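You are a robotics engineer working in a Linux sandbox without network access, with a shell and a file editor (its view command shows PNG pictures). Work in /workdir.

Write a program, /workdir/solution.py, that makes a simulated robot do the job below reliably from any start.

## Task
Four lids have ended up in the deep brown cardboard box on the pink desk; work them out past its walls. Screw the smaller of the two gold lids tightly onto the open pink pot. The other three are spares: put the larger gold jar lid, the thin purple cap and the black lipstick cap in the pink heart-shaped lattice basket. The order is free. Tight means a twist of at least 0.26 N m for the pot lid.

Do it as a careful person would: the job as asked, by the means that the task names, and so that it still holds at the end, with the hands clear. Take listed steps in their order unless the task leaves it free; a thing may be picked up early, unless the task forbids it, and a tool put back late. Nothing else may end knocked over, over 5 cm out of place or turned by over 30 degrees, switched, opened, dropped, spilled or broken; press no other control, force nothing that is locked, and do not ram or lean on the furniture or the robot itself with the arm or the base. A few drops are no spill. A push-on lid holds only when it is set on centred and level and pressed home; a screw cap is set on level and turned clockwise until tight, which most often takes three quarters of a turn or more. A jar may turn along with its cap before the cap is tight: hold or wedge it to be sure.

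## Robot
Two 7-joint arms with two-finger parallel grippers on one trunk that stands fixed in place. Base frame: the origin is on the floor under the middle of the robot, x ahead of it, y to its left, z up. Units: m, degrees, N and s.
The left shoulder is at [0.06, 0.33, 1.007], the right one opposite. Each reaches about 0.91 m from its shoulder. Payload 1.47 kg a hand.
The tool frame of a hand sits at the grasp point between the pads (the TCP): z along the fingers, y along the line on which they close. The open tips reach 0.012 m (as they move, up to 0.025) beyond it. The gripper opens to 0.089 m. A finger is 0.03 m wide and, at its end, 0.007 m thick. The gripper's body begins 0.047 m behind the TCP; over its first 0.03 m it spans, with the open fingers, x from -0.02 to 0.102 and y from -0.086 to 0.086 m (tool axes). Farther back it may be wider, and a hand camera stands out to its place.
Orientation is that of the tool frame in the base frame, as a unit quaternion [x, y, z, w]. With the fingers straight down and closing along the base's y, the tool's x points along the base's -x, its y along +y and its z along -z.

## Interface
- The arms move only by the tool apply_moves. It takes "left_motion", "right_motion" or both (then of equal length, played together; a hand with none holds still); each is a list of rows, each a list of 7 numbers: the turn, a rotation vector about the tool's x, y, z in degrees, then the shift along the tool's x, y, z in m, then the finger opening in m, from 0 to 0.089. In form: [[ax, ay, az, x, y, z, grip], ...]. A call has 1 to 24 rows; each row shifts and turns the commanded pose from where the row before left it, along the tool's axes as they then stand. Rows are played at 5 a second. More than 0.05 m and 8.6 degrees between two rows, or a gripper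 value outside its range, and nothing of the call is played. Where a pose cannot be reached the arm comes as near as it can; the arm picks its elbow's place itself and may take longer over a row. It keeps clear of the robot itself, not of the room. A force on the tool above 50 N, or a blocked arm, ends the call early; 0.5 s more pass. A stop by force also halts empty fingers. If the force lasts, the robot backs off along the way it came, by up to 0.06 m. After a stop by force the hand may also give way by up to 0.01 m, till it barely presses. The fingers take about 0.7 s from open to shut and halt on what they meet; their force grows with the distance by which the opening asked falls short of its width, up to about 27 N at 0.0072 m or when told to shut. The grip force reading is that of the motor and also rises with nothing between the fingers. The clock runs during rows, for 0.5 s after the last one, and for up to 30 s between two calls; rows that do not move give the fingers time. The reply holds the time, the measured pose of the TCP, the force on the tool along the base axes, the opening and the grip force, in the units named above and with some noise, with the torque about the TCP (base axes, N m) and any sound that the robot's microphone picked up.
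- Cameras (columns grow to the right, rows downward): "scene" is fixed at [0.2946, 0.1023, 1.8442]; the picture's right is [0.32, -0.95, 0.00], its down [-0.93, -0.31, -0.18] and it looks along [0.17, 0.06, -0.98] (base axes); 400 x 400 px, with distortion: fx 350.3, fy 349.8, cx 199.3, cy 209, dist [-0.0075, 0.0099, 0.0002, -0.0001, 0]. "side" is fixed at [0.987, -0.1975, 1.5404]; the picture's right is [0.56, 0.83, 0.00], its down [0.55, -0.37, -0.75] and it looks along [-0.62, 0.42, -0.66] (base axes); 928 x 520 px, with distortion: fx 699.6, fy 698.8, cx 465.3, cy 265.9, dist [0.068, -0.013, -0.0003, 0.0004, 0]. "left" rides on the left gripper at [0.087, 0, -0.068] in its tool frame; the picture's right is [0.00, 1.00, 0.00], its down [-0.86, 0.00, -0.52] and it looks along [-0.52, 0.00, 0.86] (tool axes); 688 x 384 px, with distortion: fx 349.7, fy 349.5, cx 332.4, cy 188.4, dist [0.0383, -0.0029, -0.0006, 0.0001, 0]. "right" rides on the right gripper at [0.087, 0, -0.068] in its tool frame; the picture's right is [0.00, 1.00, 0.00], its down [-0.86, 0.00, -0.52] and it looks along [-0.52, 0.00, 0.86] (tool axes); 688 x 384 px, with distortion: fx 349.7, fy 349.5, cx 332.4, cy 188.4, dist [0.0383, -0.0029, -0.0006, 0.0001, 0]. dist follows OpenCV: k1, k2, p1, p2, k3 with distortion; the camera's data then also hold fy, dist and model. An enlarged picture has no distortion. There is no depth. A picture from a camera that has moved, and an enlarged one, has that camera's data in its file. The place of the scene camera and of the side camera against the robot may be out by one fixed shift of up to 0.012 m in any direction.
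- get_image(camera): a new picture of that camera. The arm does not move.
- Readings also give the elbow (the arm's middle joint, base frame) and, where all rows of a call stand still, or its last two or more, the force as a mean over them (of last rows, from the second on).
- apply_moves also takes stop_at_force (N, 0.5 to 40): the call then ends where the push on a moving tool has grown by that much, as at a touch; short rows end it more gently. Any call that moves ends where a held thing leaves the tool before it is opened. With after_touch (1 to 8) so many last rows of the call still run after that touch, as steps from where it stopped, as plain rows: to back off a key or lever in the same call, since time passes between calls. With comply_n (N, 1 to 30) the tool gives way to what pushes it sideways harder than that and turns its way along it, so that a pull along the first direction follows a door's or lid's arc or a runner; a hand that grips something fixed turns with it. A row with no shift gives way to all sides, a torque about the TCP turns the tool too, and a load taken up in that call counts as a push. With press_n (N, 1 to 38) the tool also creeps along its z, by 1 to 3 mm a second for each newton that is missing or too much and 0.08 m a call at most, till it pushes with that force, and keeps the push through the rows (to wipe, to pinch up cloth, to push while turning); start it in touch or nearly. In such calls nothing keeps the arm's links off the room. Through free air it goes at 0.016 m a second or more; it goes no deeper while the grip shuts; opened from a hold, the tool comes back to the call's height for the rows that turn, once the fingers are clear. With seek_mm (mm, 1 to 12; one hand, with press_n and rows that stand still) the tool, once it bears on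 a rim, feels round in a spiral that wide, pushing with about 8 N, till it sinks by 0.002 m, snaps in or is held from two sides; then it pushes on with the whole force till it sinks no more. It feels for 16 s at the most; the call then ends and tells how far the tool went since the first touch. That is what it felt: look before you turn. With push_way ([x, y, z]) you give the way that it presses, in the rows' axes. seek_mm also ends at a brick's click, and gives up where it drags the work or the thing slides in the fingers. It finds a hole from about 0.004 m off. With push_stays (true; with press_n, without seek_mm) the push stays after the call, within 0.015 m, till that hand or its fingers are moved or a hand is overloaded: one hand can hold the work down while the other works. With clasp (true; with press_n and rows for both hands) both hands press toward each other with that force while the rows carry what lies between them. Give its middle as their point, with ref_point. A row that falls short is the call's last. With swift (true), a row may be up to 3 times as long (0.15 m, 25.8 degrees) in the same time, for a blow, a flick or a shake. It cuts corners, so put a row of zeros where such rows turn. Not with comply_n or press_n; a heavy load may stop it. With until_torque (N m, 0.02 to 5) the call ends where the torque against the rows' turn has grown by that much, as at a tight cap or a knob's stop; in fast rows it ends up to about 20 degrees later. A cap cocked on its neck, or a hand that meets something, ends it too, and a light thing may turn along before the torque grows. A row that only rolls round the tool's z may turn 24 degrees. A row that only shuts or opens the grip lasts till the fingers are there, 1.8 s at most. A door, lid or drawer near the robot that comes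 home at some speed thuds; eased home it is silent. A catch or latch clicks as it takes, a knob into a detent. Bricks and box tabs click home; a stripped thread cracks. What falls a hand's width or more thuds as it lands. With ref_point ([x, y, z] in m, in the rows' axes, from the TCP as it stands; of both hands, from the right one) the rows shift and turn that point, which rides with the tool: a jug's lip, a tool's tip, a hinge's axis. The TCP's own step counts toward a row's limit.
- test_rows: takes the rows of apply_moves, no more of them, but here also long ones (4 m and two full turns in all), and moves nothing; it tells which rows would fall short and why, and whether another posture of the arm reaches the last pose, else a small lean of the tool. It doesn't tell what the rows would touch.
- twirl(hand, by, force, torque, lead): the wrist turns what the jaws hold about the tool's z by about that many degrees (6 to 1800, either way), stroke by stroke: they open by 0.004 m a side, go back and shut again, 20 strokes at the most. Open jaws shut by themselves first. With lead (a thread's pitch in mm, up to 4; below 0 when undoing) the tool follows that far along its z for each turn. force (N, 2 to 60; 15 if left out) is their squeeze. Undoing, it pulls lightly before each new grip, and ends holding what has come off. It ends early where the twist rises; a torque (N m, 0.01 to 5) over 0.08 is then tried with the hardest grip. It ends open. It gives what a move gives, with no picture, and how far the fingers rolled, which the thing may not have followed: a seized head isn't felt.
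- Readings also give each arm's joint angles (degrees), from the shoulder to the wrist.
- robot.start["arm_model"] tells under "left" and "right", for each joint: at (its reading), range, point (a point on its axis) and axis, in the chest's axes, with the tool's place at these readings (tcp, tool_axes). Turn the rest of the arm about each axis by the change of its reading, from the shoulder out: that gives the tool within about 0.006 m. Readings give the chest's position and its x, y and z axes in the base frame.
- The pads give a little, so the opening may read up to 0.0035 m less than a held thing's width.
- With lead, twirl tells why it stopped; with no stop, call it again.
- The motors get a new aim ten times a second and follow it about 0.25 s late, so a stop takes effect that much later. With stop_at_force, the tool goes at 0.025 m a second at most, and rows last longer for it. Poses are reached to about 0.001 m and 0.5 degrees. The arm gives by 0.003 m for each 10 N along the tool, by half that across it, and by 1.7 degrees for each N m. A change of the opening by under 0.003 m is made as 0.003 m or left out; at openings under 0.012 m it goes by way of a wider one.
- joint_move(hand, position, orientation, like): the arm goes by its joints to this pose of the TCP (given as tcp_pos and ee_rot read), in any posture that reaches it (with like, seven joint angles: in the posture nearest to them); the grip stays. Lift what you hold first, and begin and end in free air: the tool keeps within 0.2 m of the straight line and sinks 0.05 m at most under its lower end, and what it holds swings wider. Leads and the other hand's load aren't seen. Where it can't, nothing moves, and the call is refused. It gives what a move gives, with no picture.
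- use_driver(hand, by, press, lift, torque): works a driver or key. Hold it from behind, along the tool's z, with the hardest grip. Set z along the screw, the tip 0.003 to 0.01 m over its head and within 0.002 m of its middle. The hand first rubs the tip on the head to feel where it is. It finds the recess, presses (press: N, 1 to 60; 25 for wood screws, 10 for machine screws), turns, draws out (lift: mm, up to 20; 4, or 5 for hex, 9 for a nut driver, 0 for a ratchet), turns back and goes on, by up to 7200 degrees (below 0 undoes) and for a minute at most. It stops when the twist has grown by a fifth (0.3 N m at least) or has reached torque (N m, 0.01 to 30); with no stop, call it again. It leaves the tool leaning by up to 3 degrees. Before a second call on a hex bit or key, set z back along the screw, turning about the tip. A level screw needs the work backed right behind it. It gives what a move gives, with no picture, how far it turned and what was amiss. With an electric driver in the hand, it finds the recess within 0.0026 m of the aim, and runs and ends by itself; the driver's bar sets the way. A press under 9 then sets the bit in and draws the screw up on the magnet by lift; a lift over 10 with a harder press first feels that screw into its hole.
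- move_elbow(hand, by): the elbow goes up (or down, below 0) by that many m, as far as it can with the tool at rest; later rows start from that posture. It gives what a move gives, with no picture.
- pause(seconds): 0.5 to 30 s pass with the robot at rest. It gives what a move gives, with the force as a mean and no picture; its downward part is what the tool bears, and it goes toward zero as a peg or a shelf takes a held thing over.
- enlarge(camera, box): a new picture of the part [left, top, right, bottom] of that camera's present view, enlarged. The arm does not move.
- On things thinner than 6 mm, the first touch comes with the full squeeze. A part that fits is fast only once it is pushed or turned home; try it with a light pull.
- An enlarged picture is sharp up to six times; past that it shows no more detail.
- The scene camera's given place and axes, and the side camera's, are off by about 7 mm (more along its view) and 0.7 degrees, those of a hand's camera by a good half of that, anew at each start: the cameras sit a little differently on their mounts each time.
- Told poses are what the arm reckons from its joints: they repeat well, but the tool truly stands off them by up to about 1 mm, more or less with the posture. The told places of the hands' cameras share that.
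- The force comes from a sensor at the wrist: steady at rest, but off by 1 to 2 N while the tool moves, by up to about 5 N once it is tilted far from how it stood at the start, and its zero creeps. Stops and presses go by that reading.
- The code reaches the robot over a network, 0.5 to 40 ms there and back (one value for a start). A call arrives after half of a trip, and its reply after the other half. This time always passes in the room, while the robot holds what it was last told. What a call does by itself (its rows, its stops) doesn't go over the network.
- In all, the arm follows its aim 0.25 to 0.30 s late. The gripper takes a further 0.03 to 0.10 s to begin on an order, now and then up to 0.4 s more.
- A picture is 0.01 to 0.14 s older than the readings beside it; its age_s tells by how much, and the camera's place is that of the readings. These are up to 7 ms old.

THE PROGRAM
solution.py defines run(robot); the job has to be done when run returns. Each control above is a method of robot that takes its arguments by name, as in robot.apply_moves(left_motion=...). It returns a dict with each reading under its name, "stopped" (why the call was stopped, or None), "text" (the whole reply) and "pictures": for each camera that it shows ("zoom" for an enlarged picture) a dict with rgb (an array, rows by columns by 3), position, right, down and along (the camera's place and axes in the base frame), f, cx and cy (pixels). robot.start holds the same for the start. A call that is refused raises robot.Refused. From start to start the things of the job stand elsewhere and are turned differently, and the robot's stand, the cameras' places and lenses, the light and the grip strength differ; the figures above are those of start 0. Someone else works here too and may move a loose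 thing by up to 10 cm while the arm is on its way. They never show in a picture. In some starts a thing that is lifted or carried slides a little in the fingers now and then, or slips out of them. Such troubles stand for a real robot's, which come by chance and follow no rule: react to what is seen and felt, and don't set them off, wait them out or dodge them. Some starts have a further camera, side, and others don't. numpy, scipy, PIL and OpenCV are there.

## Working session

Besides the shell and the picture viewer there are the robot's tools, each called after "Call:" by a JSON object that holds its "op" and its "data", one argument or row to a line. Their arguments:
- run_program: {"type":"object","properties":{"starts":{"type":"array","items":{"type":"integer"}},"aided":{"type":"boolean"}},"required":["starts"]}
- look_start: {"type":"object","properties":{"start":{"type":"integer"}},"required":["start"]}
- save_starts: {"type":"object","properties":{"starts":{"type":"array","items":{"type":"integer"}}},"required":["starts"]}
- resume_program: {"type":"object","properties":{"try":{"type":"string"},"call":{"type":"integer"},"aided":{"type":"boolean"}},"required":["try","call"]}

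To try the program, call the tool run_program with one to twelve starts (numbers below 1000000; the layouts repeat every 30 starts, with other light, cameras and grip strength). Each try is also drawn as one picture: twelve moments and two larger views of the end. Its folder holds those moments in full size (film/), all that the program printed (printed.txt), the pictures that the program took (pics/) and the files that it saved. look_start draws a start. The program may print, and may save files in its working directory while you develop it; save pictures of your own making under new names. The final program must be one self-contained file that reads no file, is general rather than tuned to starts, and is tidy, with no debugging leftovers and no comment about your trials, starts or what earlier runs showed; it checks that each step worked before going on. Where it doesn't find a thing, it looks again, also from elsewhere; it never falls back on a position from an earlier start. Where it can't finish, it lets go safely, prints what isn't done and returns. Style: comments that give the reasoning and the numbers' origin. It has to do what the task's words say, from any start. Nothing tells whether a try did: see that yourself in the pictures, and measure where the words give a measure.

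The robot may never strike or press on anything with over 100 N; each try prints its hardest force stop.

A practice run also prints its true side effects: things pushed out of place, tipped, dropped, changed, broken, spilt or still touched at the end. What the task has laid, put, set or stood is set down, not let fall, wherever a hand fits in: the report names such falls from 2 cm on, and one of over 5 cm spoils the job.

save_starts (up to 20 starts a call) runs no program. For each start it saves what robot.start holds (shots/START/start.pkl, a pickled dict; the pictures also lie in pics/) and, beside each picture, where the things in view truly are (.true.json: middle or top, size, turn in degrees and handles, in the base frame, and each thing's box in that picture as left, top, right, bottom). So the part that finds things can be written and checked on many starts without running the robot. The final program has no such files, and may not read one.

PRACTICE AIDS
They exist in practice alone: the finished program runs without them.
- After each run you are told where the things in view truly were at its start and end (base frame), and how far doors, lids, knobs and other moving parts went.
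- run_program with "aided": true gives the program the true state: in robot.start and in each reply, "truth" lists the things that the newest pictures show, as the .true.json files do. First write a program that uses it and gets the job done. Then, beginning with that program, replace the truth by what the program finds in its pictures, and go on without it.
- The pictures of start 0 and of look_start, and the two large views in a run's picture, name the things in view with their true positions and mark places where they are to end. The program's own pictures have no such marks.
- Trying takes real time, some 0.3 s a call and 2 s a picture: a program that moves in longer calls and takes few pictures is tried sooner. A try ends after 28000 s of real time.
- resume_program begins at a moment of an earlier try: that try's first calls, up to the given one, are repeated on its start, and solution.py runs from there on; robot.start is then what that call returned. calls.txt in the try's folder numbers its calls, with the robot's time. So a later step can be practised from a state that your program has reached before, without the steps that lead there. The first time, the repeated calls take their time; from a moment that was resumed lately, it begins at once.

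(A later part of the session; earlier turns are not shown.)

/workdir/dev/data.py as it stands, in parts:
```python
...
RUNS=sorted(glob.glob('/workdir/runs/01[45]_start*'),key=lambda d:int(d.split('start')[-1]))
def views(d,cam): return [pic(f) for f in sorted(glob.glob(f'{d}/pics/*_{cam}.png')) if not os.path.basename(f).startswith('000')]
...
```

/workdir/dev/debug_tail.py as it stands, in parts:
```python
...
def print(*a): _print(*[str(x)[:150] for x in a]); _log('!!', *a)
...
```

```bash
cd /workdir && cat dev/src/50_desk.py dev/src/60_job.py
```

```text
# ---------------------------------------------------------------------------- what is on the desk

SEEN = 0.5         # true outlines score 0.55 to 0.95, chance ones up to 0.45
BASKET_SEEN = 0.3  # its true edges score 0.35 to 0.55, chance ones up to 0.25


class Desk:
    """Where things are, kept up to date from the hands' cameras."""

    def __init__(self, robot):
        self.robot, self.readings = robot, dict(robot.start)
        self.arms = [Arm(robot, self.readings, name) for name in ("left", "right")]
        self.box, self.basket = Box(), Basket()
        self.pot = Cylinder("pot", "white", 0.060, 0.044, coloured_width=0.047)
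        self.pot_lid = Cylinder("pot lid", "gold", 0.061, 0.014)
        self.jar_lid = Cylinder("jar lid", "gold", 0.082, 0.014)
        self.caps = [Cylinder("lipstick cap", "black", 0.022, 0.042), Cylinder("purple cap", "purple", 0.016, 0.059)]
        self.things = [self.box, self.basket, self.pot, self.pot_lid, self.jar_lid, *self.caps]
        self.level = None  # z of the desk top

    @property
    def clear_height(self):
        """A TCP height from which fingers and load pass over all that stands on the desk."""
        return self.level + 0.23

    def other(self, arm):
        return self.arms[arm is self.arms[0]]

    def nearest(self, point):
        return min(self.arms, key=lambda arm: apart(arm.shoulder, point))

    def known(self, *but):
        return [thing for thing in self.things if thing.axes is not None and thing not in but]

    def correct_level(self, change):
        self.level += change
        for thing in self.known():
            thing.centre = thing.centre + change * Z

    def places(self, thing, middle, reach):
        """Points round `middle` on whatever would bear the thing there."""
        points = level_grid(at_height(middle, self.level), reach, 0.004)
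        for base in self.known(thing):
            if isinstance(base, Container):
                points[base.inset(points) > 0, 2] += base.FLOOR
            elif base in (self.pot_lid, self.jar_lid) and base.radius > thing.radius:
                points[apart(points, base.centre) < base.radius, 2] = base.top
        return points

    def see(self, pictures, thing, middle, reach):
        """Look for a thing within `reach` of a point, and note its place if it shows."""
        if thing is self.basket:
            pose, score = spot_basket(pictures, thing, at_height(middle, self.level), reach)
        elif thing is self.box:
            middles = level_grid(at_height(middle, self.level + thing.length / 2), reach, 0.015)
            pose, score = spot_box(pictures, thing, middles, [0.008, 0.008, 0, 4, 0], 0.0002)
        else:
            pose, score = spot_cylinder(pictures, thing, self.places(thing, middle, reach))
        seen = score > {self.basket: BASKET_SEEN, self.box: 0.4}.get(thing, SEEN)
        if seen:
            put(thing, pose)
        return seen

    def view(self, arm, target, distance=0.28, **angles):
        self.other(arm).park()
        return arm.view(at_height(target, self.level + 0.045), distance, self.clear_height, **angles)

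    def survey(self):
        """Find the box, measure each hand camera's errors over it, and take a first look at everything."""
        pictures = [Picture(data) for data in self.robot.start["pictures"].values()]
        box_pose = self.find_box(pictures)
        put(self.box, box_pose)
        self.level = box_pose[2] - self.box.length / 2
        views = [picture for arm in self.arms for picture in self.calibrate(arm)]
        box_pose, _ = climb(functools.partial(outline_score, views, self.box), box_pose, [0.008, 0.008, 0.008, 4, 0])
        put(self.box, box_pose)
        self.level = box_pose[2] - self.box.length / 2
        for thing in self.things[1:]:
            any(self.see([picture], thing, self.box.centre, 0.5) for picture in views)

    def find_box(self, pictures):
        """Anywhere in front of the robot, at any usual table height; the arms may be hiding it at first."""
        middles = np.vstack([level_grid(np.array([0.6, 0, z]), 0.6, 0.025) for z in np.arange(0.66, 1.0, 0.04)])
        for _ in range(3):
            pose, score = spot_box(pictures, self.box, middles, [0.016, 0.016, 0.016, 8, 0], 0.004)
            if score > 0.28:
                return pose
            for arm in self.arms:
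                arm.park()
            pictures = [Picture(self.robot.get_image(camera=name)["pictures"][name]) for name in self.robot.start["pictures"]]
        raise Setback("no camera shows the box")

    def calibrate(self, arm):
        """Views of one patch from many sides fix most of the mount's error, views of other patches the rest."""
        aside = 0.1 * np.sign(arm.shoulder[1]) * Y
        patch = self.box.centre + aside
        views = [self.view(arm, self.box.centre)]
        views += [self.view(arm, patch, 0.34, side=side, slant=slant)
                  for side, slant in ((-70, -15), (-70, 25), (0, 0), (70, 25), (70, -15))]
        views = [picture for picture in views + [self.view(arm, patch + aside - 0.1 * X, 0.3)] if picture]
        if len(views) < 4:
            raise Setback(f"the {arm.name} camera cannot be brought over the desk")
        arm.cast = np.median([picture.cast for picture in views], axis=0)
        arm.mount, agreeing = mounting_error(views, at_height(patch, self.level))
        for picture in views:
            picture.cast = arm.cast
            picture.correct(arm.mount)
        return views

    def locate(self, arm, thing):
        """Look at a thing and its neighbours from above. If it is gone, search the desk for it."""
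        last = [] if thing.centre is None else [thing.centre]
        sweep = [self.box.centre + [x, y, 0] for y in (0.25, 0, -0.2) for x in (0.1, -0.1)]
        for number, place in enumerate(last + sweep):
            picture = self.view(arm, place) if number < len(last) else self.view(self.nearest(place), place, 0.36)
            if picture is None or not self.see([picture], thing, place, 0.3):
                continue
            if number >= len(last) or apart(thing.centre, place) > 0.05:
                place = thing.centre
                picture = self.view(arm, place) or picture
                if not self.see([picture], thing, place, 0.12):
                    continue
            for neighbour in self.known(thing):
                if apart(neighbour.centre, place) < 0.16:
                    self.see([picture], neighbour, neighbour.centre, 0.12)
            return
        raise Setback(f"the {thing.name} is not to be seen on the desk")
# ---------------------------------------------------------------------------- the job

TRIES = 6
ENOUGH_ROOM = 0.006
SEAT_DEPTH = 0.007  # the lid drops this far over the neck before the threads meet
TIGHT = 0.26
TWIST_AIM = 0.38    # N m: well over what is asked, since the reading is off by a few hundredths


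class Job:
    def __init__(self, robot):
        self.desk = Desk(robot)

    def go(self, arm, pos, rot, then=None):
        onward = [] if then is None else [(then, rot)]
        if not arm.travel(pos, rot, self.desk.clear_height, onward):
            arm.failed.append((pos if then is None else then, rot))
            raise Setback(f"the {arm.name} arm cannot take up the planned pose")

    def hover(self, arm, plan, thing):
        """Stop above a planned pose and tell how far the thing now lies from where it was planned for."""
        self.go(arm, at_height(plan.pos, max(self.desk.level + 0.14, plan.pos[2] + 0.06)), plan.rot, then=plan.pos)
        before = thing.centre
        if not self.desk.see([arm.look()], thing, before, 0.12):
            raise Setback(f"the {thing.name} is no longer where it was")
        if apart(thing.centre, before) > 0.006:
            raise Setback(f"the {thing.name} has moved")
        return at_height(thing.centre - before, 0)

    def feel_down(self, arm, pos, rot, depth):
        """Lower the hand gently to `depth` under a pose. Gives the height over the pose at which it touched."""
        touched = arm.glide(pos + 0.012 * Z, rot, stop_at_force=TOUCH)
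        if touched or arm.glide(pos - depth * Z, rot, step=0.002, stop_at_force=TOUCH):
            return arm.pos[2] - pos[2]
        return None

    def slide(self, arm, lid, leans):
        """Draw a lid away from the walls with the shut fingertips on its top."""
        desk = self.desk
        way = plan_shift(arm, lid, desk.known(lid), leans) / SLIDE_SHARE
        plan = plan_press(arm, lid, desk.known(lid), way)
        pos = plan.pos + self.hover(arm, plan, lid)
        arm.set_grip(0.0)
        height = self.feel_down(arm, pos, plan.rot, 0.006)
        if height is None or height > 0.008:
            arm.failed.append((pos, plan.rot))
            raise Setback(f"the fingertips did not come down on the {lid.name}")
        desk.correct_level(height)
        press = {"press_n": 6, "push_way": (-plan.rot[2]).tolist()}
        arm.play(arm.still(3), **press)
        arm.glide(arm.pos + way, step=0.005, **press)
        lid.centre = lid.centre + SLIDE_SHARE * way
        self.withdraw(arm)

    def withdraw(self, arm):
        if arm.pos[2] < self.desk.level + 0.13:
            arm.glide(at_height(arm.pos, self.desk.level + 0.14))
        if arm.hold is None and arm.grip < FULL_OPENING:
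            arm.set_grip(FULL_OPENING)

    def pick(self, arm, thing, leans):
        desk = self.desk
        plan = plan_grasp(arm, thing, desk.known(thing), leans)
        for _ in range(3):
            if plan.room > ENOUGH_ROOM or not thing.flat:
                break
            self.slide(arm, thing, leans)
            desk.locate(arm, thing)
            plan = plan_grasp(arm, thing, desk.known(thing), leans)
        if plan.room < 0:
            raise Setback(f"the hand does not fit round the {thing.name}")
        pos = plan.pos + self.hover(arm, plan, thing)
        arm.set_grip(opening_for(thing))
        if thing.flat or thing.lying:
            # Touching the floor shows that both fingers are beside the thing. They grow as they shut.
            rise = FLOOR_GAP + (linkage(2 * thing.radius)[1] - linkage(arm.grip)[1]) * -plan.rot[2, 2]
            height = self.feel_down(arm, pos - rise * Z, plan.rot, 0.006)
            blocked = height is None or height > 0.006
            if not blocked:
                desk.correct_level(height)
                arm.glide(pos + height * Z, plan.rot)
        else:
            blocked = self.feel_down(arm, pos, plan.rot, 0) is not None
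        if blocked:
            arm.failed.append((pos, plan.rot))
            raise Setback(f"the fingers did not get down beside the {thing.name}")
        self.take(arm, thing)
        self.withdraw(arm)

    def take(self, arm, thing):
        arm.set_grip(0.0)
        if not arm.grips(thing):
            arm.set_grip(opening_for(thing))
            raise Setback(f"the fingers missed the {thing.name}")
        offset = (thing.centre - arm.pos) @ arm.rot * [1, 0, 1]  # the pads centre it between them
        arm.hold = Hold(thing, offset, arm.rot.T @ thing.axes, (arm.pos, arm.rot))

    def let_go(self, arm):
        arm.set_grip(release_opening(arm.hold.thing))
        self.withdraw(arm)

    def stow(self, thing):
        """Done once a picture shows the thing in the basket."""
        desk, basket = self.desk, self.desk.basket
        if basket.centre is None:
            desk.locate(desk.arms[0], basket)
        arm = desk.nearest(basket.centre)
        desk.locate(arm, thing)
        if basket.inset(thing.centre) > 0:
            return
        self.pick(arm, thing, (LID_TILT - 2, LID_TILT, LID_TILT + 8) if thing.flat else (-30, 0, 35))
        for _ in range(3):
            plan = plan_stowing(arm, basket, desk.known(basket, thing))
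            self.go(arm, at_height(plan.pos, desk.clear_height), plan.rot, then=plan.pos)
            before = basket.centre
            if desk.see([arm.look()], basket, before, 0.15) and apart(basket.centre, before) < 0.02:
                break
        else:
            raise Setback("the basket is not to be seen")
        arm.measure_hold()
        plan = plan_stowing(arm, basket, desk.known(basket, thing))
        self.go(arm, at_height(plan.pos, desk.clear_height), plan.rot, then=plan.pos)
        self.feel_down(arm, plan.pos, plan.rot, 0.02)
        if arm.pos[2] > plan.pos[2] + 0.012:
            raise Setback(f"the {thing.name} did not go down into the basket")
        self.let_go(arm)
        desk.locate(arm, thing)
        if basket.inset(thing.centre) < 0:
            raise Setback(f"the {thing.name} is not in the basket")

    def seat_lid(self, arm):
        desk, pot = self.desk, self.desk.pot
        # The last joint starts near one end of its range, so that one stroke can run the lid down.
        rot = hand_rotation(bearing(pot.centre - arm.shoulder) - 35)
        self.go(arm, at_height(pot.centre, desk.level + 0.17), rot)
        if not desk.see([arm.look()], pot, pot.centre, 0.15):
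            raise Setback("the pot is no longer where it was")
        arm.measure_hold()
        pos = at_height(pot.centre, pot.top - SEAT_DEPTH + arm.hold.thing.length / 2) - rot @ arm.hold.offset
        arm.glide(pos + 0.04 * Z, rot)
        height = self.feel_down(arm, pos, rot, 0.005)
        if height is None or height > SEAT_DEPTH / 2:
            raise Setback("the lid did not drop over the neck")

    def run_down(self, arm):
        """Pressed down with 11 N the pot stays put against the thread's drag, but not against a snug lid."""
        left = 165 - arm.roll_sign * arm.read("joint angles")[6]
        count = int(left / 11)
        arm.play(arm.still(2), press_n=11)
        return arm.play([[0, 0, 11, 0, 0, 0, 0]] * count, press_n=11, until_torque=0.05)

    def tighten(self, turner):
        desk, pot, lid = self.desk, self.desk.pot, self.desk.pot_lid
        holder = desk.other(turner)
        grip_height = turner.pos[2] + 0.002
        centre = lid.centre
        self.let_go(turner)
        pot.centre = at_height(centre, pot.centre[2])
        rot, lifted, holding = plan_tightening(turner, holder, pot, grip_height - desk.level, desk.known(pot, lid))
        pos = at_height(centre, grip_height)
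        self.go(turner, pos + 0.05 * Z, rot)
        turner.set_grip(opening_for(lid) - 0.003)
        if self.feel_down(turner, pos, rot, 0) is not None:
            raise Setback("the fingers did not get down beside the lid")
        self.take(turner, lid)
        out = -holding.rot[:, 2]
        holder.set_grip(opening_for(pot))
        self.go(holder, holding.pos + 0.15 * out, holding.rot, then=holding.pos + 0.12 * out)
        holder.glide(holding.pos + 0.10 * out, holding.rot)
        turner.glide(pos + 0.015 * Z, rot)
        turner.glide(lifted.pos, lifted.rot)
        holder.glide(holding.pos + 0.05 * out, holding.rot)
        if holder.glide(holding.pos, holding.rot, stop_at_force=TOUCH + 1):
            raise Setback("the holding hand did not get round the pot")
        holder.set_grip(0.0)
        if not holder.grips(pot):
            raise Setback("the holding hand missed the pot")
        axis, twist = -turner.rot[:, 2], 0.0
        rest = turner.read("wrist_torque") @ axis
        for _ in range(int(TWIST_RANGE / 3)):
            turner.play([[0, 0, 3, 0, 0, 0, 0]] + turner.still(2))
            twist = turner.read("wrist_torque") @ axis - rest
            if twist > TWIST_AIM:
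                break
        holder.set_grip(opening_for(pot))
        holder.glide(holding.pos + 0.12 * out, holding.rot)
        turner.hold.origin = (pos, rot @ lifted.rot.T @ turner.rot)
        self.put_back(turner)
        holder.park()
        if twist < TIGHT + 0.04:
            raise Setback(f"the twist only reached {twist:.2f} N m")

    def close_pot(self):
        desk = self.desk
        arm = desk.other(desk.nearest(desk.basket.centre))
        desk.locate(arm, desk.pot)
        desk.locate(arm, desk.pot_lid)
        self.pick(arm, desk.pot_lid, (0, 0, 0))
        self.seat_lid(arm)
        self.run_down(arm)
        self.tighten(arm)

    def put_back(self, arm):
        pos, rot = arm.hold.origin
        if apart(arm.pos, pos) < 0.06:
            arm.glide(at_height(pos, max(arm.pos[2], pos[2] + 0.015)), rot)
        else:
            self.go(arm, at_height(pos, self.desk.level + 0.14), rot)
        self.feel_down(arm, pos, rot, 0.01)
        self.let_go(arm)

    def make_safe(self):
        """Set down what is held, if possible where it was taken from, and lift the hands."""
        troubles = (Setback, self.desk.robot.Refused)
        for arm in self.desk.arms:
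            with contextlib.suppress(*troubles):
                if arm.hold:
                    self.put_back(arm)
            with contextlib.suppress(*troubles):
                if arm.hold:
                    arm.glide(at_height(arm.pos, self.desk.level), stop_at_force=TOUCH)
                    self.let_go(arm)
            with contextlib.suppress(*troubles):
                self.withdraw(arm)

    def attempt(self, what, step):
        for _ in range(TRIES):
            try:
                step()
                return True
            except (Setback, self.desk.robot.Refused) as trouble:
                print(f"{what}: {trouble}")
                self.make_safe()
        print(f"NOT DONE: {what}")
        return False


def run(robot):
    job = Job(robot)
    desk = job.desk
    if job.attempt("survey the desk", desk.survey):
        for thing in (desk.jar_lid, *desk.caps):
            job.attempt(f"put the {thing.name} in the basket", functools.partial(job.stow, thing))
        job.attempt("screw the lid onto the pot", job.close_pot)
    for arm in desk.arms:
        arm.park()
```

```bash
cd /workdir && cat dev/debug_tail.py dev/build.py dev/ed.py dev/lg.py dev/pm.py dev/data.py; ls runs | tail
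```

```text
# ======== development logging only
import time as _time, traceback as _tb, pickle as _pickle
np.set_printoptions(suppress=True, linewidth=220, precision=4)
_LOG = []; _TRUTH = {}; _STATE = {}
_NAMES = {'pot': 'rose balm pot', 'purple cap': 'marker cap', 'basket': 'lattice basket', 'box': 'open mailing box'}
def _log(*a):
    with open('log.txt', 'a') as f: f.write(' '.join(map(str, a)) + '\n')
def _ang(rot):
    y = rot[:, 1]; yaw = bearing(y) - 90; r = (turn(Z, yaw) @ FINGERS_DOWN).T @ rot
    return np.round([yaw % 360, np.degrees(np.arctan2(r[0, 2], r[0, 0])), np.degrees(np.arcsin(np.clip(y[2], -1, 1)))])
def _true(thing):
    t = _TRUTH.get(_NAMES.get(thing.name, thing.name))
    return None if t is None else (np.array(t.get('centre', t.get('top'))), t.get('tilt'), t.get('yaw'))
class _Proxy:
    def __init__(s, r): s._r = r; s.start = r.start; s.Refused = r.Refused; s.n = 0
    def __getattr__(s, name):
        f = getattr(s._r, name)
        def call(**k):
            s.n += 1
            try: r = f(**k)
            except s.Refused as e: _log(f'  #{s.n} {name} REFUSED {e}'); raise
            if name == 'get_image':
                _TRUTH.clear(); _TRUTH.update({t['name']: t for t in r.get('truth', [])}); _log(f'  #{s.n} image', k['camera'])
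            elif name == 'test_rows':
                for h in ('left', 'right'):
                    if r.get(h + ' hand would fall short'): _log(f'  #{s.n} test {h}', str(r[h + ' hand would fall short'])[:160])
            else:
                h = k.get('hand') or ('left' if 'left_motion' in k else 'right')
                o = {a: (np.round(b, 2) if a == 'push_way' else b) for a, b in k.items() if 'motion' not in a and a != 'hand'}
                snd = [l for l in r['text'].split('\n') if 'sound' in l or 'heard' in l]
                _log(f"  #{s.n} t{r['time']} {name[:5]} {h[0]} n{len(k.get(h + '_motion', []))} {o or ''} p{r[h + '_tcp_pos']} a{_ang(Rotation.from_quat(r[h + '_ee_rot']).as_matrix())} F{r[h + '_wrist_force']} T{r[h + '_wrist_torque']} w{r[h + '_gripper_width']} g{r[h + '_gripper_force']} J7 {r[h + '_joint angles'][6]} e{np.round(r[h + '_elbow'], 2)}", ('STOP ' + r['stopped'][:130]) if r['stopped'] else '', snd or '')
            return r
        return call
def _wrap(owner, name, after):
    f = owner[name] if isinstance(owner, dict) else getattr(owner, name)
    def g(*a, **k):
        if after is None: _log('>', name, *[getattr(x, 'name', '') for x in a]); return f(*a, **k)
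        r = f(*a, **k); after(r, *a, **k); return r
    if isinstance(owner, dict): owner[name] = g
    else: setattr(owner, name, g)
def _spot(r, pictures, thing, *a):
    pose, score = r; t = _true(thing)
    _log('   see', thing.name, None if pose is None else np.round(pose, 4), f'score {score:.2f}', '' if t is None or pose is None else f'ERR {np.round((pose[:3] - t[0]) * 1000, 1)} tilt {t[1]} yaw {t[2]}')
for _n in ('spot_cylinder', 'spot_basket', 'spot_box'): _wrap(globals(), _n, _spot)
def _plan(name):
    def after(r, *a, **k):
        for p in (r if isinstance(r, tuple) else [r]):
            if isinstance(p, Plan): _log('   ', name, p.pos, _ang(p.rot), f'room {p.room:.4f}')
            elif p is not None and np.ndim(p) == 1: _log('   ', name, p)
    return after
for _n in [n for n in list(globals()) if n.startswith('plan_')]: _wrap(globals(), _n, _plan(_n))
_wrap(globals(), 'mounting_error', lambda r, *a: _log('   mount', r))
_mh = Arm.measure_hold
def _measure(s):
    old = s.hold; r = _mh(s); h = s.hold; t = _true(h.thing)
    _log('   hold', h.thing.name, old.offset, '->', h.offset, 'pivot', np.round(angle_between(old.axes, h.axes), 1), 'tilt', np.round(np.degrees(np.arccos(min(1, abs((s.rot @ h.axes)[2, 2]))))), '' if t is None else f'TRUE {(t[0] - s.pos) @ s.rot} tilt {t[1]}', r if r is not None else '')
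    return r
Arm.measure_hold = _measure
_wrap(Desk, 'correct_level', lambda r, s, c: _log(f'   level {c:+.4f} -> {s.level:.4f}'))
_wrap(Desk, 'survey', lambda r, s: _log(f'   level {s.level:.4f}', s.box.centre))
for _n in [n for n, f in vars(Job).items() if callable(f) and n not in ('__init__', 'go', 'withdraw', 'attempt', 'feel_down')]: _wrap(Job, _n, None)
_wrap(Desk, 'locate', None)
_print = print
def print(*a): _print(*[str(x)[:150] for x in a]); _log('!!', *a)
_run = run
def run(robot):
    p = _Proxy(robot); t0 = _time.process_time()
    try: _run(p)
    except Exception: _log(_tb.format_exc()); _print(_tb.format_exc()[-700:])
    _log('cpu', round(_time.process_time() - t0))
import glob,sys
txt='\n\n'.join(open(f).read() for f in sorted(glob.glob('/workdir/dev/src/*.py')))
if 'final' not in sys.argv: txt+=open('/workdir/dev/debug_tail.py').read()
for a in sys.argv[1:]:
    if a.endswith('.py'): txt+=open(a).read()
compile(txt,'solution.py','exec');open('/workdir/solution.py','w').write(txt);print(txt.count('\n'),'lines')
def ed(name,*pairs):
    import glob
    p=glob.glob(f'/workdir/dev/src/{name}*')[0] if name[0].isdigit() else name;s=open(p).read()
    for a,b in zip(pairs[::2],pairs[1::2]):
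        if isinstance(a,tuple):
            i=s.index(a[0]);j=s.index(a[1],i) if a[1] else len(s);s=s[:i]+b+s[j:]
        else:
            assert s.count(a)==1,(s.count(a),a);s=s.replace(a,b)
    open(p,'w').write(s)
import sys,glob,re
# lg.py RUN START [from-regex] [mode]: mode s = no moves except stops
d=glob.glob(f'/workdir/runs/{int(sys.argv[1]):03d}_start{sys.argv[2]}')[0];L=open(d+'/log.txt').read().split('\n')
pat=sys.argv[3] if len(sys.argv)>3 else '> stow';mode=sys.argv[4] if len(sys.argv)>4 else 's';n=int(sys.argv[5]) if len(sys.argv)>5 else 999
i=next((k for k,l in enumerate(L) if re.search(pat,l)),0);out=[]
for l in L[i:]:
    if ' image ' in l: continue
    if mode!='a':
        if l.startswith('  #') and not re.search('STOP|test|REFUSED|move_|sound|heard',l): continue
        m=re.search(r'see .* score ([\d.]+) (ERR \[(.*?)\])?',l)
        if m and float(m[1])>.5 and (not m[2] or max(abs(float(x)) for x in m[3].split()[:2])<2.05): continue
        if re.match('> (hover|take|let_go|locate)',l): continue
    l=re.sub(r'stopped in row \d+ \(\w+ hand\): ','',l).replace("the force on the tool changed by as much as was asked",'touch');l=re.sub('; the commanded.*','',l)
    l=re.sub(r"\{'stop_at_force': (.*?)\}",r'sf',l);l=re.sub(r' +',' ',l).replace(', ',',')
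    if mode!='a': l=re.sub(r' T\[.*?\]','',l)
    out.append(l[:200])
print('\n'.join(out[:n]))
import sys,glob,re,cv2,numpy as np,os
# pm.py RUN START n1 n2 ... : montage of the pictures of these calls
def files(d):
    out={}
    calls=[(int(m[1]),m[2]) for m in re.finditer(r'#(\d+) image (\w+)',open(d+'/log.txt').read())]
    for cam in set(c for _,c in calls):
        fs=sorted([f for f in glob.glob(f'{d}/pics/*_{cam}.png') if not os.path.basename(f).startswith('000')],key=lambda f:int(os.path.basename(f).split('_')[0]))
        out.update(zip([n for n,c in calls if c==cam],fs))
    return out
if __name__=='__main__':
    d=glob.glob(f'/workdir/runs/{int(sys.argv[1]):03d}_start{sys.argv[2]}')[0];F=files(d);ims=[]
    for n in map(int,sys.argv[3:]):
        n=min(k for k in F if k>=n);im=cv2.resize(cv2.imread(F[n]),(688,384));cv2.putText(im,str(n),(5,20),0,.7,(0,255,0),2);ims.append(im)
    if len(ims)%2 and len(ims)>1: ims.append(0*ims[0])
    cv2.imwrite('/workdir/dev/m.png',ims[0] if len(ims)==1 else np.vstack([np.hstack(ims[i:i+2]) for i in range(0,len(ims),2)]))
import glob,json,cv2,numpy as np,pickle,os,sys,types
def src(*names):
    m=types.ModuleType('s');sys.modules['s']=m
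    txt='\n'.join(open(f).read() for f in sorted(glob.glob('/workdir/dev/src/*.py')) if not names or any(n in f for n in names))
    open('/tmp/built.py','w').write(txt)
    exec(compile(txt,'/tmp/built.py','exec'),m.__dict__);return m
def pic(f):
    c=json.load(open(f[:-4]+'.json'));c['rgb']=cv2.imread(f)[:,:,::-1].copy();return c
RUNS=sorted(glob.glob('/workdir/runs/01[45]_start*'),key=lambda d:int(d.split('start')[-1]))
def views(d,cam): return [pic(f) for f in sorted(glob.glob(f'{d}/pics/*_{cam}.png')) if not os.path.basename(f).startswith('000')]
def truth(s):
    T={}
    for f in glob.glob(f'/workdir/shots/{s%30}/pics/*.true.json'):
        for t in json.load(open(f))['things']: T[t['name']]=np.array(t.get('centre',t.get('top')))
    box=T['marker cap']-[-.045,.06,0];box[2]=.775
    o=lambda x,y,z:box+[x,y,z]
    return dict(box=box,basket=o(.093,.367,0),jar=o(.025,.05,.011),lid=o(.03,-.06,.011),black=o(-.035,0,.025),purple=o(-.045,.06,.0335),pot=T['rose balm pot'])
def plane(p,o,u,v,n,m,res):
    a,b=np.meshgrid((np.arange(n)-n/2)*res,(np.arange(m)-m/2)*res)
    uv=p.pixels(np.array(o)+a[...,None]*np.array(u)+b[...,None]*np.array(v)).astype(np.float32)
    im=cv2.remap(p.rgb[:,:,::-1].copy(),uv[...,0],uv[...,1],cv2.INTER_CUBIC)
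    k=int(round(.01/res))
    for i in range(n//2%k,n,k):
        for j in range(m//2%k,m,k): im[j-1:j+1,i-1:i+1]=(0,255,0)
    cv2.drawMarker(im,(n//2,m//2),(255,0,0),0,15)
    return im
def calibrated(S,d,cam):
    E=pickle.load(open('/workdir/dev/E.pkl','rb'));out=[]
    for v in views(d,cam):
        p=S.Picture(v);place,axes=p.told;rot=axes@S.CAMERA_AXES.T;pos=place-rot@S.CAMERA_PLACE
        p.correct(E[d,cam])
        for side in(1,-1): p.hide(pos+(S.finger_shape(.089)*[1,side,1])@rot.T)
        out.append(p)
    return out
015_start2
015_start22
015_start29
015_start3
015_start4
015_start5
015_start6
015_start7
016_start0
017_start0
```

```bash
cd /workdir && python3 dev/lg.py 17 0 '> close_pot' a 45 | cut -c1-190; ls -la --time-style=full-iso runs/017_start0 | head; ls -la --time-style=full-iso runs/017_start0/pics | sed -n '4p;$p'; tail -3 runs/017_start0/log.txt
```

```text
> close_pot 
> locate right pot
 #336 t510.4 apply l n13 p[0.3398,0.3286,1.1979] a[180. 0. -0.] F[-0.3,-0.1,0.0] T[0.02,-0.05,-0.01] w0.0888 g0.1 J7 10.7 e[-0.04 0.39 1.28] 
 #338 t513.1 apply r n11 p[0.3675,-0.1086,0.9965] a[216. 31. -0.] F[0.0,-0.1,0.1] T[0.01,0.01,0.0] w0.0888 g0.1 J7 -25.0 e[-0.11 -0.33 1.25] 
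 see pot [ 0.3956 -0.0863 0.7969 0. 0. ] score 0.70 ERR [-1.4 -0.3 -0.1] tilt 0 yaw 96.0
 see lipstick cap [ 0.3839 -0.1204 0.7859 162.375 90. ] score 0.38 ERR [-116.1 -110.4 -14.1] tilt 0 yaw -98.0
> locate right pot lid
 #341 t515.7 apply r n9 p[0.5653,-0.0583,0.9971] a[208. 31. 0.] F[0.2,-0.1,0.1] T[0.0,0.04,0.01] w0.0888 g0.1 J7 1.0 e[ 0.11 -0.31 1.3 ] 
 see pot lid [ 0.5986 -0.0409 0.7859 0. 0. ] score 0.72 ERR [-1.4 -0.9 -0.1] tilt 0 yaw -90.0
 see box [ 0.569 0.0194 0.8199 -0.0625 0. ] score 0.91 ERR [-1. -0.6 -0.1] tilt 0 yaw -90.0
 see lipstick cap [ 0.4982 -0.01 0.7999 0. 0. ] score 0.68 ERR [-1.8 -0. -0.1] tilt 0 yaw -98.0
> pick right pot lid 
 plan_grasp [ 0.5986 -0.0409 0.8025] [221. 0. 0.] room -0.0014
> slide right pot lid 
 plan_shift [-0.0212 0.0193 0. ]
 plan_press [ 0.606 -0.0326 0.8171] [360. 0. 0.] room 0.0120
> hover right pot lid
 #344 t525.5 apply r n24 p[0.6061,-0.0329,1.0046] a[360. 0. 0.] F[0.0,-0.1,0.0] T[0.0,0.01,0.0] w0.0888 g0.1 J7 -135.9 e[ 0.27 -0.3 1.21] 
 #345 t526.9 apply r n4 p[0.6051,-0.0322,0.9142] a[360. 0. 0.] F[-0.2,0.1,0.0] T[-0.04,-0.01,0.01] w0.0888 g0.0 J7 -132.5 e[ 0.29 -0.31 1.2 ] 
 see pot lid [ 0.6004 -0.0405 0.7859 0. 0. ] score 0.79 ERR [ 0.4 -0.5 -0.1] tilt 0 yaw -90.0
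 #347 t528.8 apply r n3 p[0.6052,-0.0322,0.9147] a[360. 0. 0.] F[-0.1,0.0,0.1] T[-0.01,0.0,0.0] w0.0 g22.1 J7 -132.5 e[ 0.29 -0.31 1.2 ] 
 #348 t533.1 apply r n5 sf p[0.6079,-0.0327,0.8294] a[0. 0. 0.] F[0.1,0.1,0.2] T[-0.02,0.02,0.01] w0.0 g21.7 J7 -130.7 e[ 0.31 -0.31 1.17] 
 #349 t535.3 apply r n12 sf p[0.6088,-0.0328,0.8179] a[360. -0. -0.] F[0.0,0.2,0.6] T[-0.04,0.01,0.01] w0.0 g21.2 J7 -129.8 e[ 0.31 -0.31 1.17] STOP touch
 level +0.0008 -> 0.7756
 #350 t536.5 apply r n3 {'press_n': 6,'push_way': array([-0.,-0.,1.])} p[0.6091,-0.0325,0.8177] a[360. -0. -0.] F[-0.7,-0.8,6.2] T[-0.05,0.05,0.03] w0.0 g21.2 J7 -129.7 e[ 0.31 -0.31 1.17] 
 #351 t539.0 apply r n10 {'press_n': 6,'push_way': array([-0.,-0.,1.])} p[0.5794,-0.006,0.8178] a[360. -0. -0.] F[0.8,-2.9,7.0] T[-0.1,0.03,0.0] w0.0 g21.2 J7 -125.5 e[ 0.3 -0.3 1.18] 
 #352 t540.8 apply r n6 p[0.578,-0.006,0.9132] a[360. -0. -0.] F[-0.2,0.2,0.0] T[-0.04,-0.02,0.0] w0.0 g22.4 J7 -129.0 e[ 0.28 -0.3 1.21] 
 #353 t542.5 apply r n3 p[0.5781,-0.0061,0.9132] a[360. -0. -0.] F[-0.1,0.2,0.0] T[-0.04,0.0,0.0] w0.0888 g0.2 J7 -129.0 e[ 0.28 -0.3 1.21] 
> locate right pot lid
 #355 t547.9 apply r n24 p[0.5494,-0.0395,1.0062] a[224. 29. -0.] F[0.3,-0.2,0.3] T[-0.01,0.05,0.02] w0.0888 g0.0 J7 -24.1 e[ 0.11 -0.31 1.3 ] 
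 #356 t549.2 apply r n4 p[0.5462,-0.0416,0.9978] a[211. 31. -0.] F[0.2,-0.3,-0.1] T[0.03,0.04,0.03] w0.0888 g0.0 J7 -2.3 e[ 0.1 -0.3 1.3] 
 see pot lid [ 0.5748 -0.017 0.7866 0. 0. ] score 0.74 ERR [-1.2 -1. 0.6] tilt 0 yaw -89.0
 see box [ 0.569 0.0194 0.8206 -0.1875 0. ] score 0.90 ERR [-1. -0.6 0.6] tilt 0 yaw -90.0
 see lipstick cap [ 0.4991 -0.01 0.8006 0. 0. ] score 0.73 ERR [-0.9 -0. 0.6] tilt 0 yaw -98.0
 plan_grasp [ 0.5748 -0.017 0.8033] [312. 0. 0.] room 0.0120
> hover right pot lid
 #359 t555.5 apply r n22 p[0.5754,-0.0172,0.9146] a[312. -0. 0.] F[0.0,0.1,0.2] T[-0.03,0.01,0.0] w0.0888 g0.1 J7 -84.7 e[ 0.26 -0.3 1.22] 
 see pot lid [ 0.5758 -0.017 0.7866 0. 0. ] score 0.81 ERR [-0.2 -1. 0.6] tilt 0 yaw -89.0
 #361 t557.1 apply r n3 p[0.5754,-0.0172,0.9148] a[312. -0. 0.] F[0.0,0.1,0.2] T[-0.03,0.01,0.0] w0.0741 g0.1 J7 -84.7 e[ 0.26 -0.3 1.22] 
 #362 t562.3 apply r n6 sf p[0.5752,-0.0173,0.809] a[312. 0. -0.] F[-0.1,0.1,0.2] T[-0.03,0.0,0.01] w0.0741 g0.0 J7 -80.9 e[ 0.29 -0.3 1.19] 
 #363 t564.7 apply r n12 sf p[0.5761,-0.0169,0.7971] a[312. 0. -0.] F[-0.2,-0.1,1.0] T[-0.01,-0.02,0.01] w0.0741 g0.1 J7 -80.5 e[ 0.3 -0.3 1.18] STOP touch
 level +0.0001 -> 0.7758
 #364 t565.9 apply r n3 p[0.5758,-0.0169,0.8033] a[312. 0. -0.] F[-0.1,0.1,0.2] T[-0.02,0.01,0.0] w0.0741 g0.1 J7 -80.7 e[ 0.29 -0.3 1.19] 
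> take right pot lid
 #365 t567.2 apply r n3 p[0.5758,-0.0169,0.8032] a[312. 0. -0.] F[0.0,0.1,0.1] T[-0.02,0.01,-0.01] w0.0607 g26.6 J7 -80.7 e[ 0.29 -0.3 1.19] 
total 1436
drwxr-xr-x  4 agent agent    4096 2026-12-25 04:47:40.719971426 +0000 .
drwxr-xr-x 27 agent agent    4096 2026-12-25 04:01:46.043870745 +0000 ..
-rw-r--r--  1 agent agent   11443 1970-01-01 00:00:00.000000000 +0000 calls.txt
drwxr-xr-x  2 agent agent    4096 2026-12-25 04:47:40.683971425 +0000 film
-rw-r--r--  1 agent agent 1273895 1970-01-01 00:00:00.000000000 +0000 film.png
-rw-r--r--  1 agent agent   74513 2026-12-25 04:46:16.988960858 +0000 log.txt
drwxr-xr-x  2 agent agent   12288 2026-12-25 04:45:06.565889655 +0000 pics
-rw-r--r--  1 agent agent    1383 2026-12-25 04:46:05.207967935 +0000 printed.txt
-rw-r--r--  1 agent agent   66282 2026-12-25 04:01:46.052611088 +0000 solution.py
-rw-r--r-- 1 agent agent    274 1970-01-01 00:00:00.000000000 +0000 000_left.json
-rw-r--r-- 1 agent agent 322829 1970-01-01 00:00:00.000000000 +0000 543_right.png
!! NOT DONE: screw the lid onto the pot
  #503 t815.3 apply r n21  p[0.3396, -0.328, 1.1988] a[180.  -0.   0.] F[0.2, 0.0, 0.2] T[-0.01, 0.04, -0.01] w0.0888 g0.1 J7 22.3 e[-0.02 -0.45  1.27]  
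cpu 73
```

```bash
cd /workdir && cat > /tmp/sat.py <<'E'
import sys;sys.path.insert(0,'dev')
from data import *
rows=[]
for d in RUNS:
    fr=[]
    for cam in('left','right'):
        for v in views(d,cam): fr.append((v['rgb'].min(-1)>=248).mean())
    print(d[-10:],np.round(np.array(fr)*100,1).tolist())
E
python3 /tmp/sat.py
```

```text
015_start0 [1.0, 0.0, 0.0, 0.0, 0.7, 0.0, 0.8, 0.0, 0.0, 0.0, 0.0, 0.0, 0.0, 0.0, 0.0]
014_start1 [1.1, 2.8, 0.6, 0.0, 0.0, 0.3, 0.0, 0.0, 1.2, 0.3, 0.6, 0.6, 1.6, 0.0, 0.0]
015_start2 [0.0, 0.0, 0.4, 0.0, 0.1, 0.3, 0.0, 0.0, 0.0, 0.0, 0.0, 0.0, 0.0, 0.0, 0.0]
015_start3 [0.3, 0.0, 0.5, 1.1, 1.2, 0.0, 1.8, 0.0, 0.5, 0.0, 0.4, 0.6, 0.8, 0.1, 0.0]
015_start4 [3.2, 3.4, 1.9, 2.2, 3.1, 2.7, 0.0, 0.2, 0.0, 0.0, 0.1, 0.2, 0.7, 0.0, 0.0]
015_start5 [0.0, 0.0, 0.3, 0.0, 0.0, 0.0, 0.0, 0.0, 0.0, 0.1, 0.1, 0.0, 0.2, 0.0, 0.0]
015_start6 [1.3, 1.4, 0.5, 0.0, 0.4, 0.0, 1.3, 0.0, 1.3, 0.7, 0.7, 0.0, 0.2, 0.5, 0.0]
015_start7 [1.3, 0.2, 0.5, 1.6, 2.0, 1.6, 1.2, 0.0, 0.7, 0.1, 0.0, 0.4, 0.0, 0.0, 0.0]
14_start10 [0.0, 0.0, 0.0, 0.0, 0.0, 0.0, 0.0, 0.0, 0.2, 0.0, 0.0, 0.5, 1.1, 0.0, 0.0]
15_start14 [0.0, 0.0, 0.0, 0.0, 0.0, 0.0, 0.0, 0.0, 0.0, 0.0, 0.0, 0.0, 0.0, 0.1, 0.0]
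15_start22 [1.2, 2.4, 0.9, 0.3, 0.6, 1.8, 0.4, 0.8, 0.0, 0.1, 0.6, 0.6, 0.2, 0.2, 0.0]
15_start29 [0.0, 0.0, 0.0, 1.2, 0.1, 1.8, 0.0, 0.3, 0.3, 1.1, 0.0, 1.1, 1.1, 0.2, 0.0]
```

```bash
cd /workdir && for d in runs/*; do echo $d $(stat -c %y $d/solution.py | cut -c12-19) $(stat -c %y $d/film.png | cut -c1-4) $(stat -c %y $d/printed.txt | cut -c12-19) $(stat -c %y $d | cut -c12-19) calls $(wc -l < $d/calls.txt) pics $(ls $d/pics/*.png | wc -l) film $(ls $d/film | wc -l) $(tail -1 $d/calls.txt | cut -c1-40); done; head -20 runs/017_start0/calls.txt; ls -la --time-style=full-iso runs/017_start0/pics/*.png | awk '{print substr($7,1,8), $9}' | sed 's#runs/017_start0/pics/##' | tr '\n' ' ' | cut -c1-2500
```

```text
runs/003_start0 01:53:04 1970 01:53:47 01:54:06 calls 16 pics 12 film 12 16 13.6 s get_image
runs/004_start0 01:57:06 1970 01:58:10 01:58:27 calls 15 pics 10 film 12 15 23.9 s test_rows
runs/005_start0 02:05:35 1970 02:06:02 02:06:12 calls 8 pics 6 film 12 8 10.9 s get_image
runs/006_start0 02:07:25 1970 02:08:29 02:09:12 calls 22 pics 11 film 12 22 24.8 s get_image
runs/007_start0 02:11:16 1970 02:13:46 02:14:27 calls 36 pics 4 film 12 36 38.5 s get_image
runs/008_start0 02:15:33 1970 02:16:16 02:17:07 calls 31 pics 5 film 12 31 34.7 s get_image
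runs/009_start0 02:18:53 1970 02:21:20 02:23:38 calls 56 pics 15 film 12 56 65.2 s get_image
runs/010_start0 02:26:55 1970 02:28:25 02:29:08 calls 39 pics 5 film 12 39 52.9 s get_image
runs/011_start0 02:30:29 1970 02:35:22 02:37:13 calls 43 pics 5 film 12 43 65.2 s get_image
runs/012_start0 02:38:38 1970 02:47:22 02:49:04 calls 56 pics 7 film 12 56 88.6 s apply_moves
runs/013_start0 02:51:24 1970 02:52:53 02:53:39 calls 39 pics 6 film 12 39 49.9 s get_image
runs/014_start1 03:00:44 1970 03:02:48 03:03:04 calls 56 pics 19 film 12 56 51.1 s apply_moves
runs/014_start10 03:00:47 1970 03:03:00 03:03:14 calls 62 pics 19 film 12 62 52.8 s apply_moves
runs/015_start0 03:04:53 1970 03:06:43 03:07:02 calls 52 pics 19 film 12 52 53.5 s apply_moves
runs/015_start14 03:05:59 1970 03:07:41 03:07:59 calls 52 pics 19 film 12 52 53.8 s apply_moves
runs/015_start2 03:07:14 1970 03:08:58 03:09:26 calls 52 pics 19 film 12 52 53.0 s apply_moves
runs/015_start22 03:06:23 1970 03:08:03 03:08:24 calls 52 pics 19 film 12 52 54.3 s apply_moves
runs/015_start29 03:07:11 1970 03:11:30 03:12:13 calls 52 pics 19 film 12 52 53.2 s apply_moves
runs/015_start3 03:04:52 1970 03:09:26 03:10:16 calls 52 pics 19 film 12 52 53.2 s apply_moves
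runs/015_start4 03:06:01 1970 03:10:15 03:11:12 calls 52 pics 19 film 12 52 53.0 s apply_moves
runs/015_start5 03:06:06 1970 03:07:46 03:08:05 calls 52 pics 19 film 12 52 55.4 s apply_moves
runs/015_start6 03:05:02 1970 03:06:44 03:07:04 calls 51 pics 19 film 12 51 50.4 s apply_moves
runs/015_start7 03:04:53 1970 03:06:44 03:07:03 calls 52 pics 19 film 12 52 54.4 s apply_moves
runs/016_start0 03:46:49 1970 03:54:34 03:56:53 calls 102 pics 29 film 12 102 162.1 s apply_moves
runs/017_start0 04:01:46 1970 04:46:05 04:47:40 calls 503 pics 106 film 12 503 815.3 s apply_moves
1 1.1 s test_rows
2 6.5 s apply_moves
3 7.2 s apply_moves
4 7.2 s test_rows
5 12.6 s apply_moves
6 13.3 s apply_moves
7 13.3 s get_image
8 13.4 s test_rows
9 16.5 s apply_moves
10 16.5 s get_image
11 16.5 s test_rows
12 18.5 s apply_moves
13 18.5 s get_image
14 18.5 s test_rows
15 21.9 s apply_moves
16 21.9 s get_image
17 21.9 s test_rows
18 25.2 s apply_moves
19 25.2 s get_image
20 25.3 s test_rows
00:00:00 000_left.png 00:00:00 000_right.png 00:00:00 000_scene.png 00:00:00 000_side.png 00:00:00 009_left.png 00:00:00 012_left.png 00:00:00 016_left.png 00:00:00 019_left.png 00:00:00 023_left.png 00:00:00 026_left.png 00:00:00 029_left.png 00:00:00 037_right.png 00:00:00 040_right.png 00:00:00 044_right.png 00:00:00 047_right.png 00:00:00 051_right.png 00:00:00 054_right.png 00:00:00 058_right.png 00:00:00 064_left.png 00:00:00 068_left.png 00:00:00 072_left.png 00:00:00 077_left.png 00:00:00 091_left.png 00:00:00 094_left.png 00:00:00 107_left.png 00:00:00 108_left.png 00:00:00 123_left.png 00:00:00 127_left.png 00:00:00 141_left.png 00:00:00 144_left.png 00:00:00 149_left.png 00:00:00 162_left.png 00:00:00 165_left.png 00:00:00 176_left.png 00:00:00 177_left.png 00:00:00 189_left.png 00:00:00 192_left.png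 00:00:00 195_left.png 00:00:00 198_left.png 00:00:00 202_left.png 00:00:00 207_right.png 00:00:00 210_right.png 00:00:00 215_left.png 00:00:00 218_left.png 00:00:00 222_left.png 00:00:00 225_left.png 00:00:00 228_left.png 00:00:00 233_right.png 00:00:00 236_right.png 00:00:00 242_left.png 00:00:00 245_left.png 00:00:00 248_left.png 00:00:00 252_left.png 00:00:00 255_left.png 00:00:00 260_right.png 00:00:00 264_right.png 00:00:00 269_left.png 00:00:00 272_left.png 00:00:00 275_left.png 00:00:00 278_left.png 00:00:00 281_left.png 00:00:00 287_right.png 00:00:00 290_right.png 00:00:00 295_left.png 00:00:00 299_left.png 00:00:00 304_left.png 00:00:00 308_left.png 00:00:00 312_left.png 00:00:00 317_left.png 00:00:00 321_left.png 00:00:00 325_left.png 00:00:00 329_left.png 00:00:00 333_left.png 00:00:00 341_left.png 00:00:00 345_left.png 00:00:00 349_left.png 00:00:00 352_left.png 00:00:00 362_left.png 00:00:00 363_left.png 00:00:00 374_left.png 00:00:00 380_right.png 00:00:00 383_right.png 00:00:00 387_right.png 00:00:00 399_right.png 00:00:00 402_right.png 00:00:00 412_right.png 00:00:00 422_right.png 00:00:00 425_right.png 00:00:00 429_right.png 00:00:00 438_right.png 00:00:00 449_right.png 00:00:00 452_right.png 00:00:00 455_right.png 00:00:00 465_right.png 00:00:00 475_right.png 00:00:00 478_right.png 00:00:00 481_right.png 00:00:00 491_right.png 00:00:00 501_right.png 00:00:00 504_right.png 00:00:00 507_right.png 00:00:00 517_right.png 00:00:00 527_right.png 00:00:00 530_right.png 00:00:00 534_right.png 00:00:00 543_right.png 
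```

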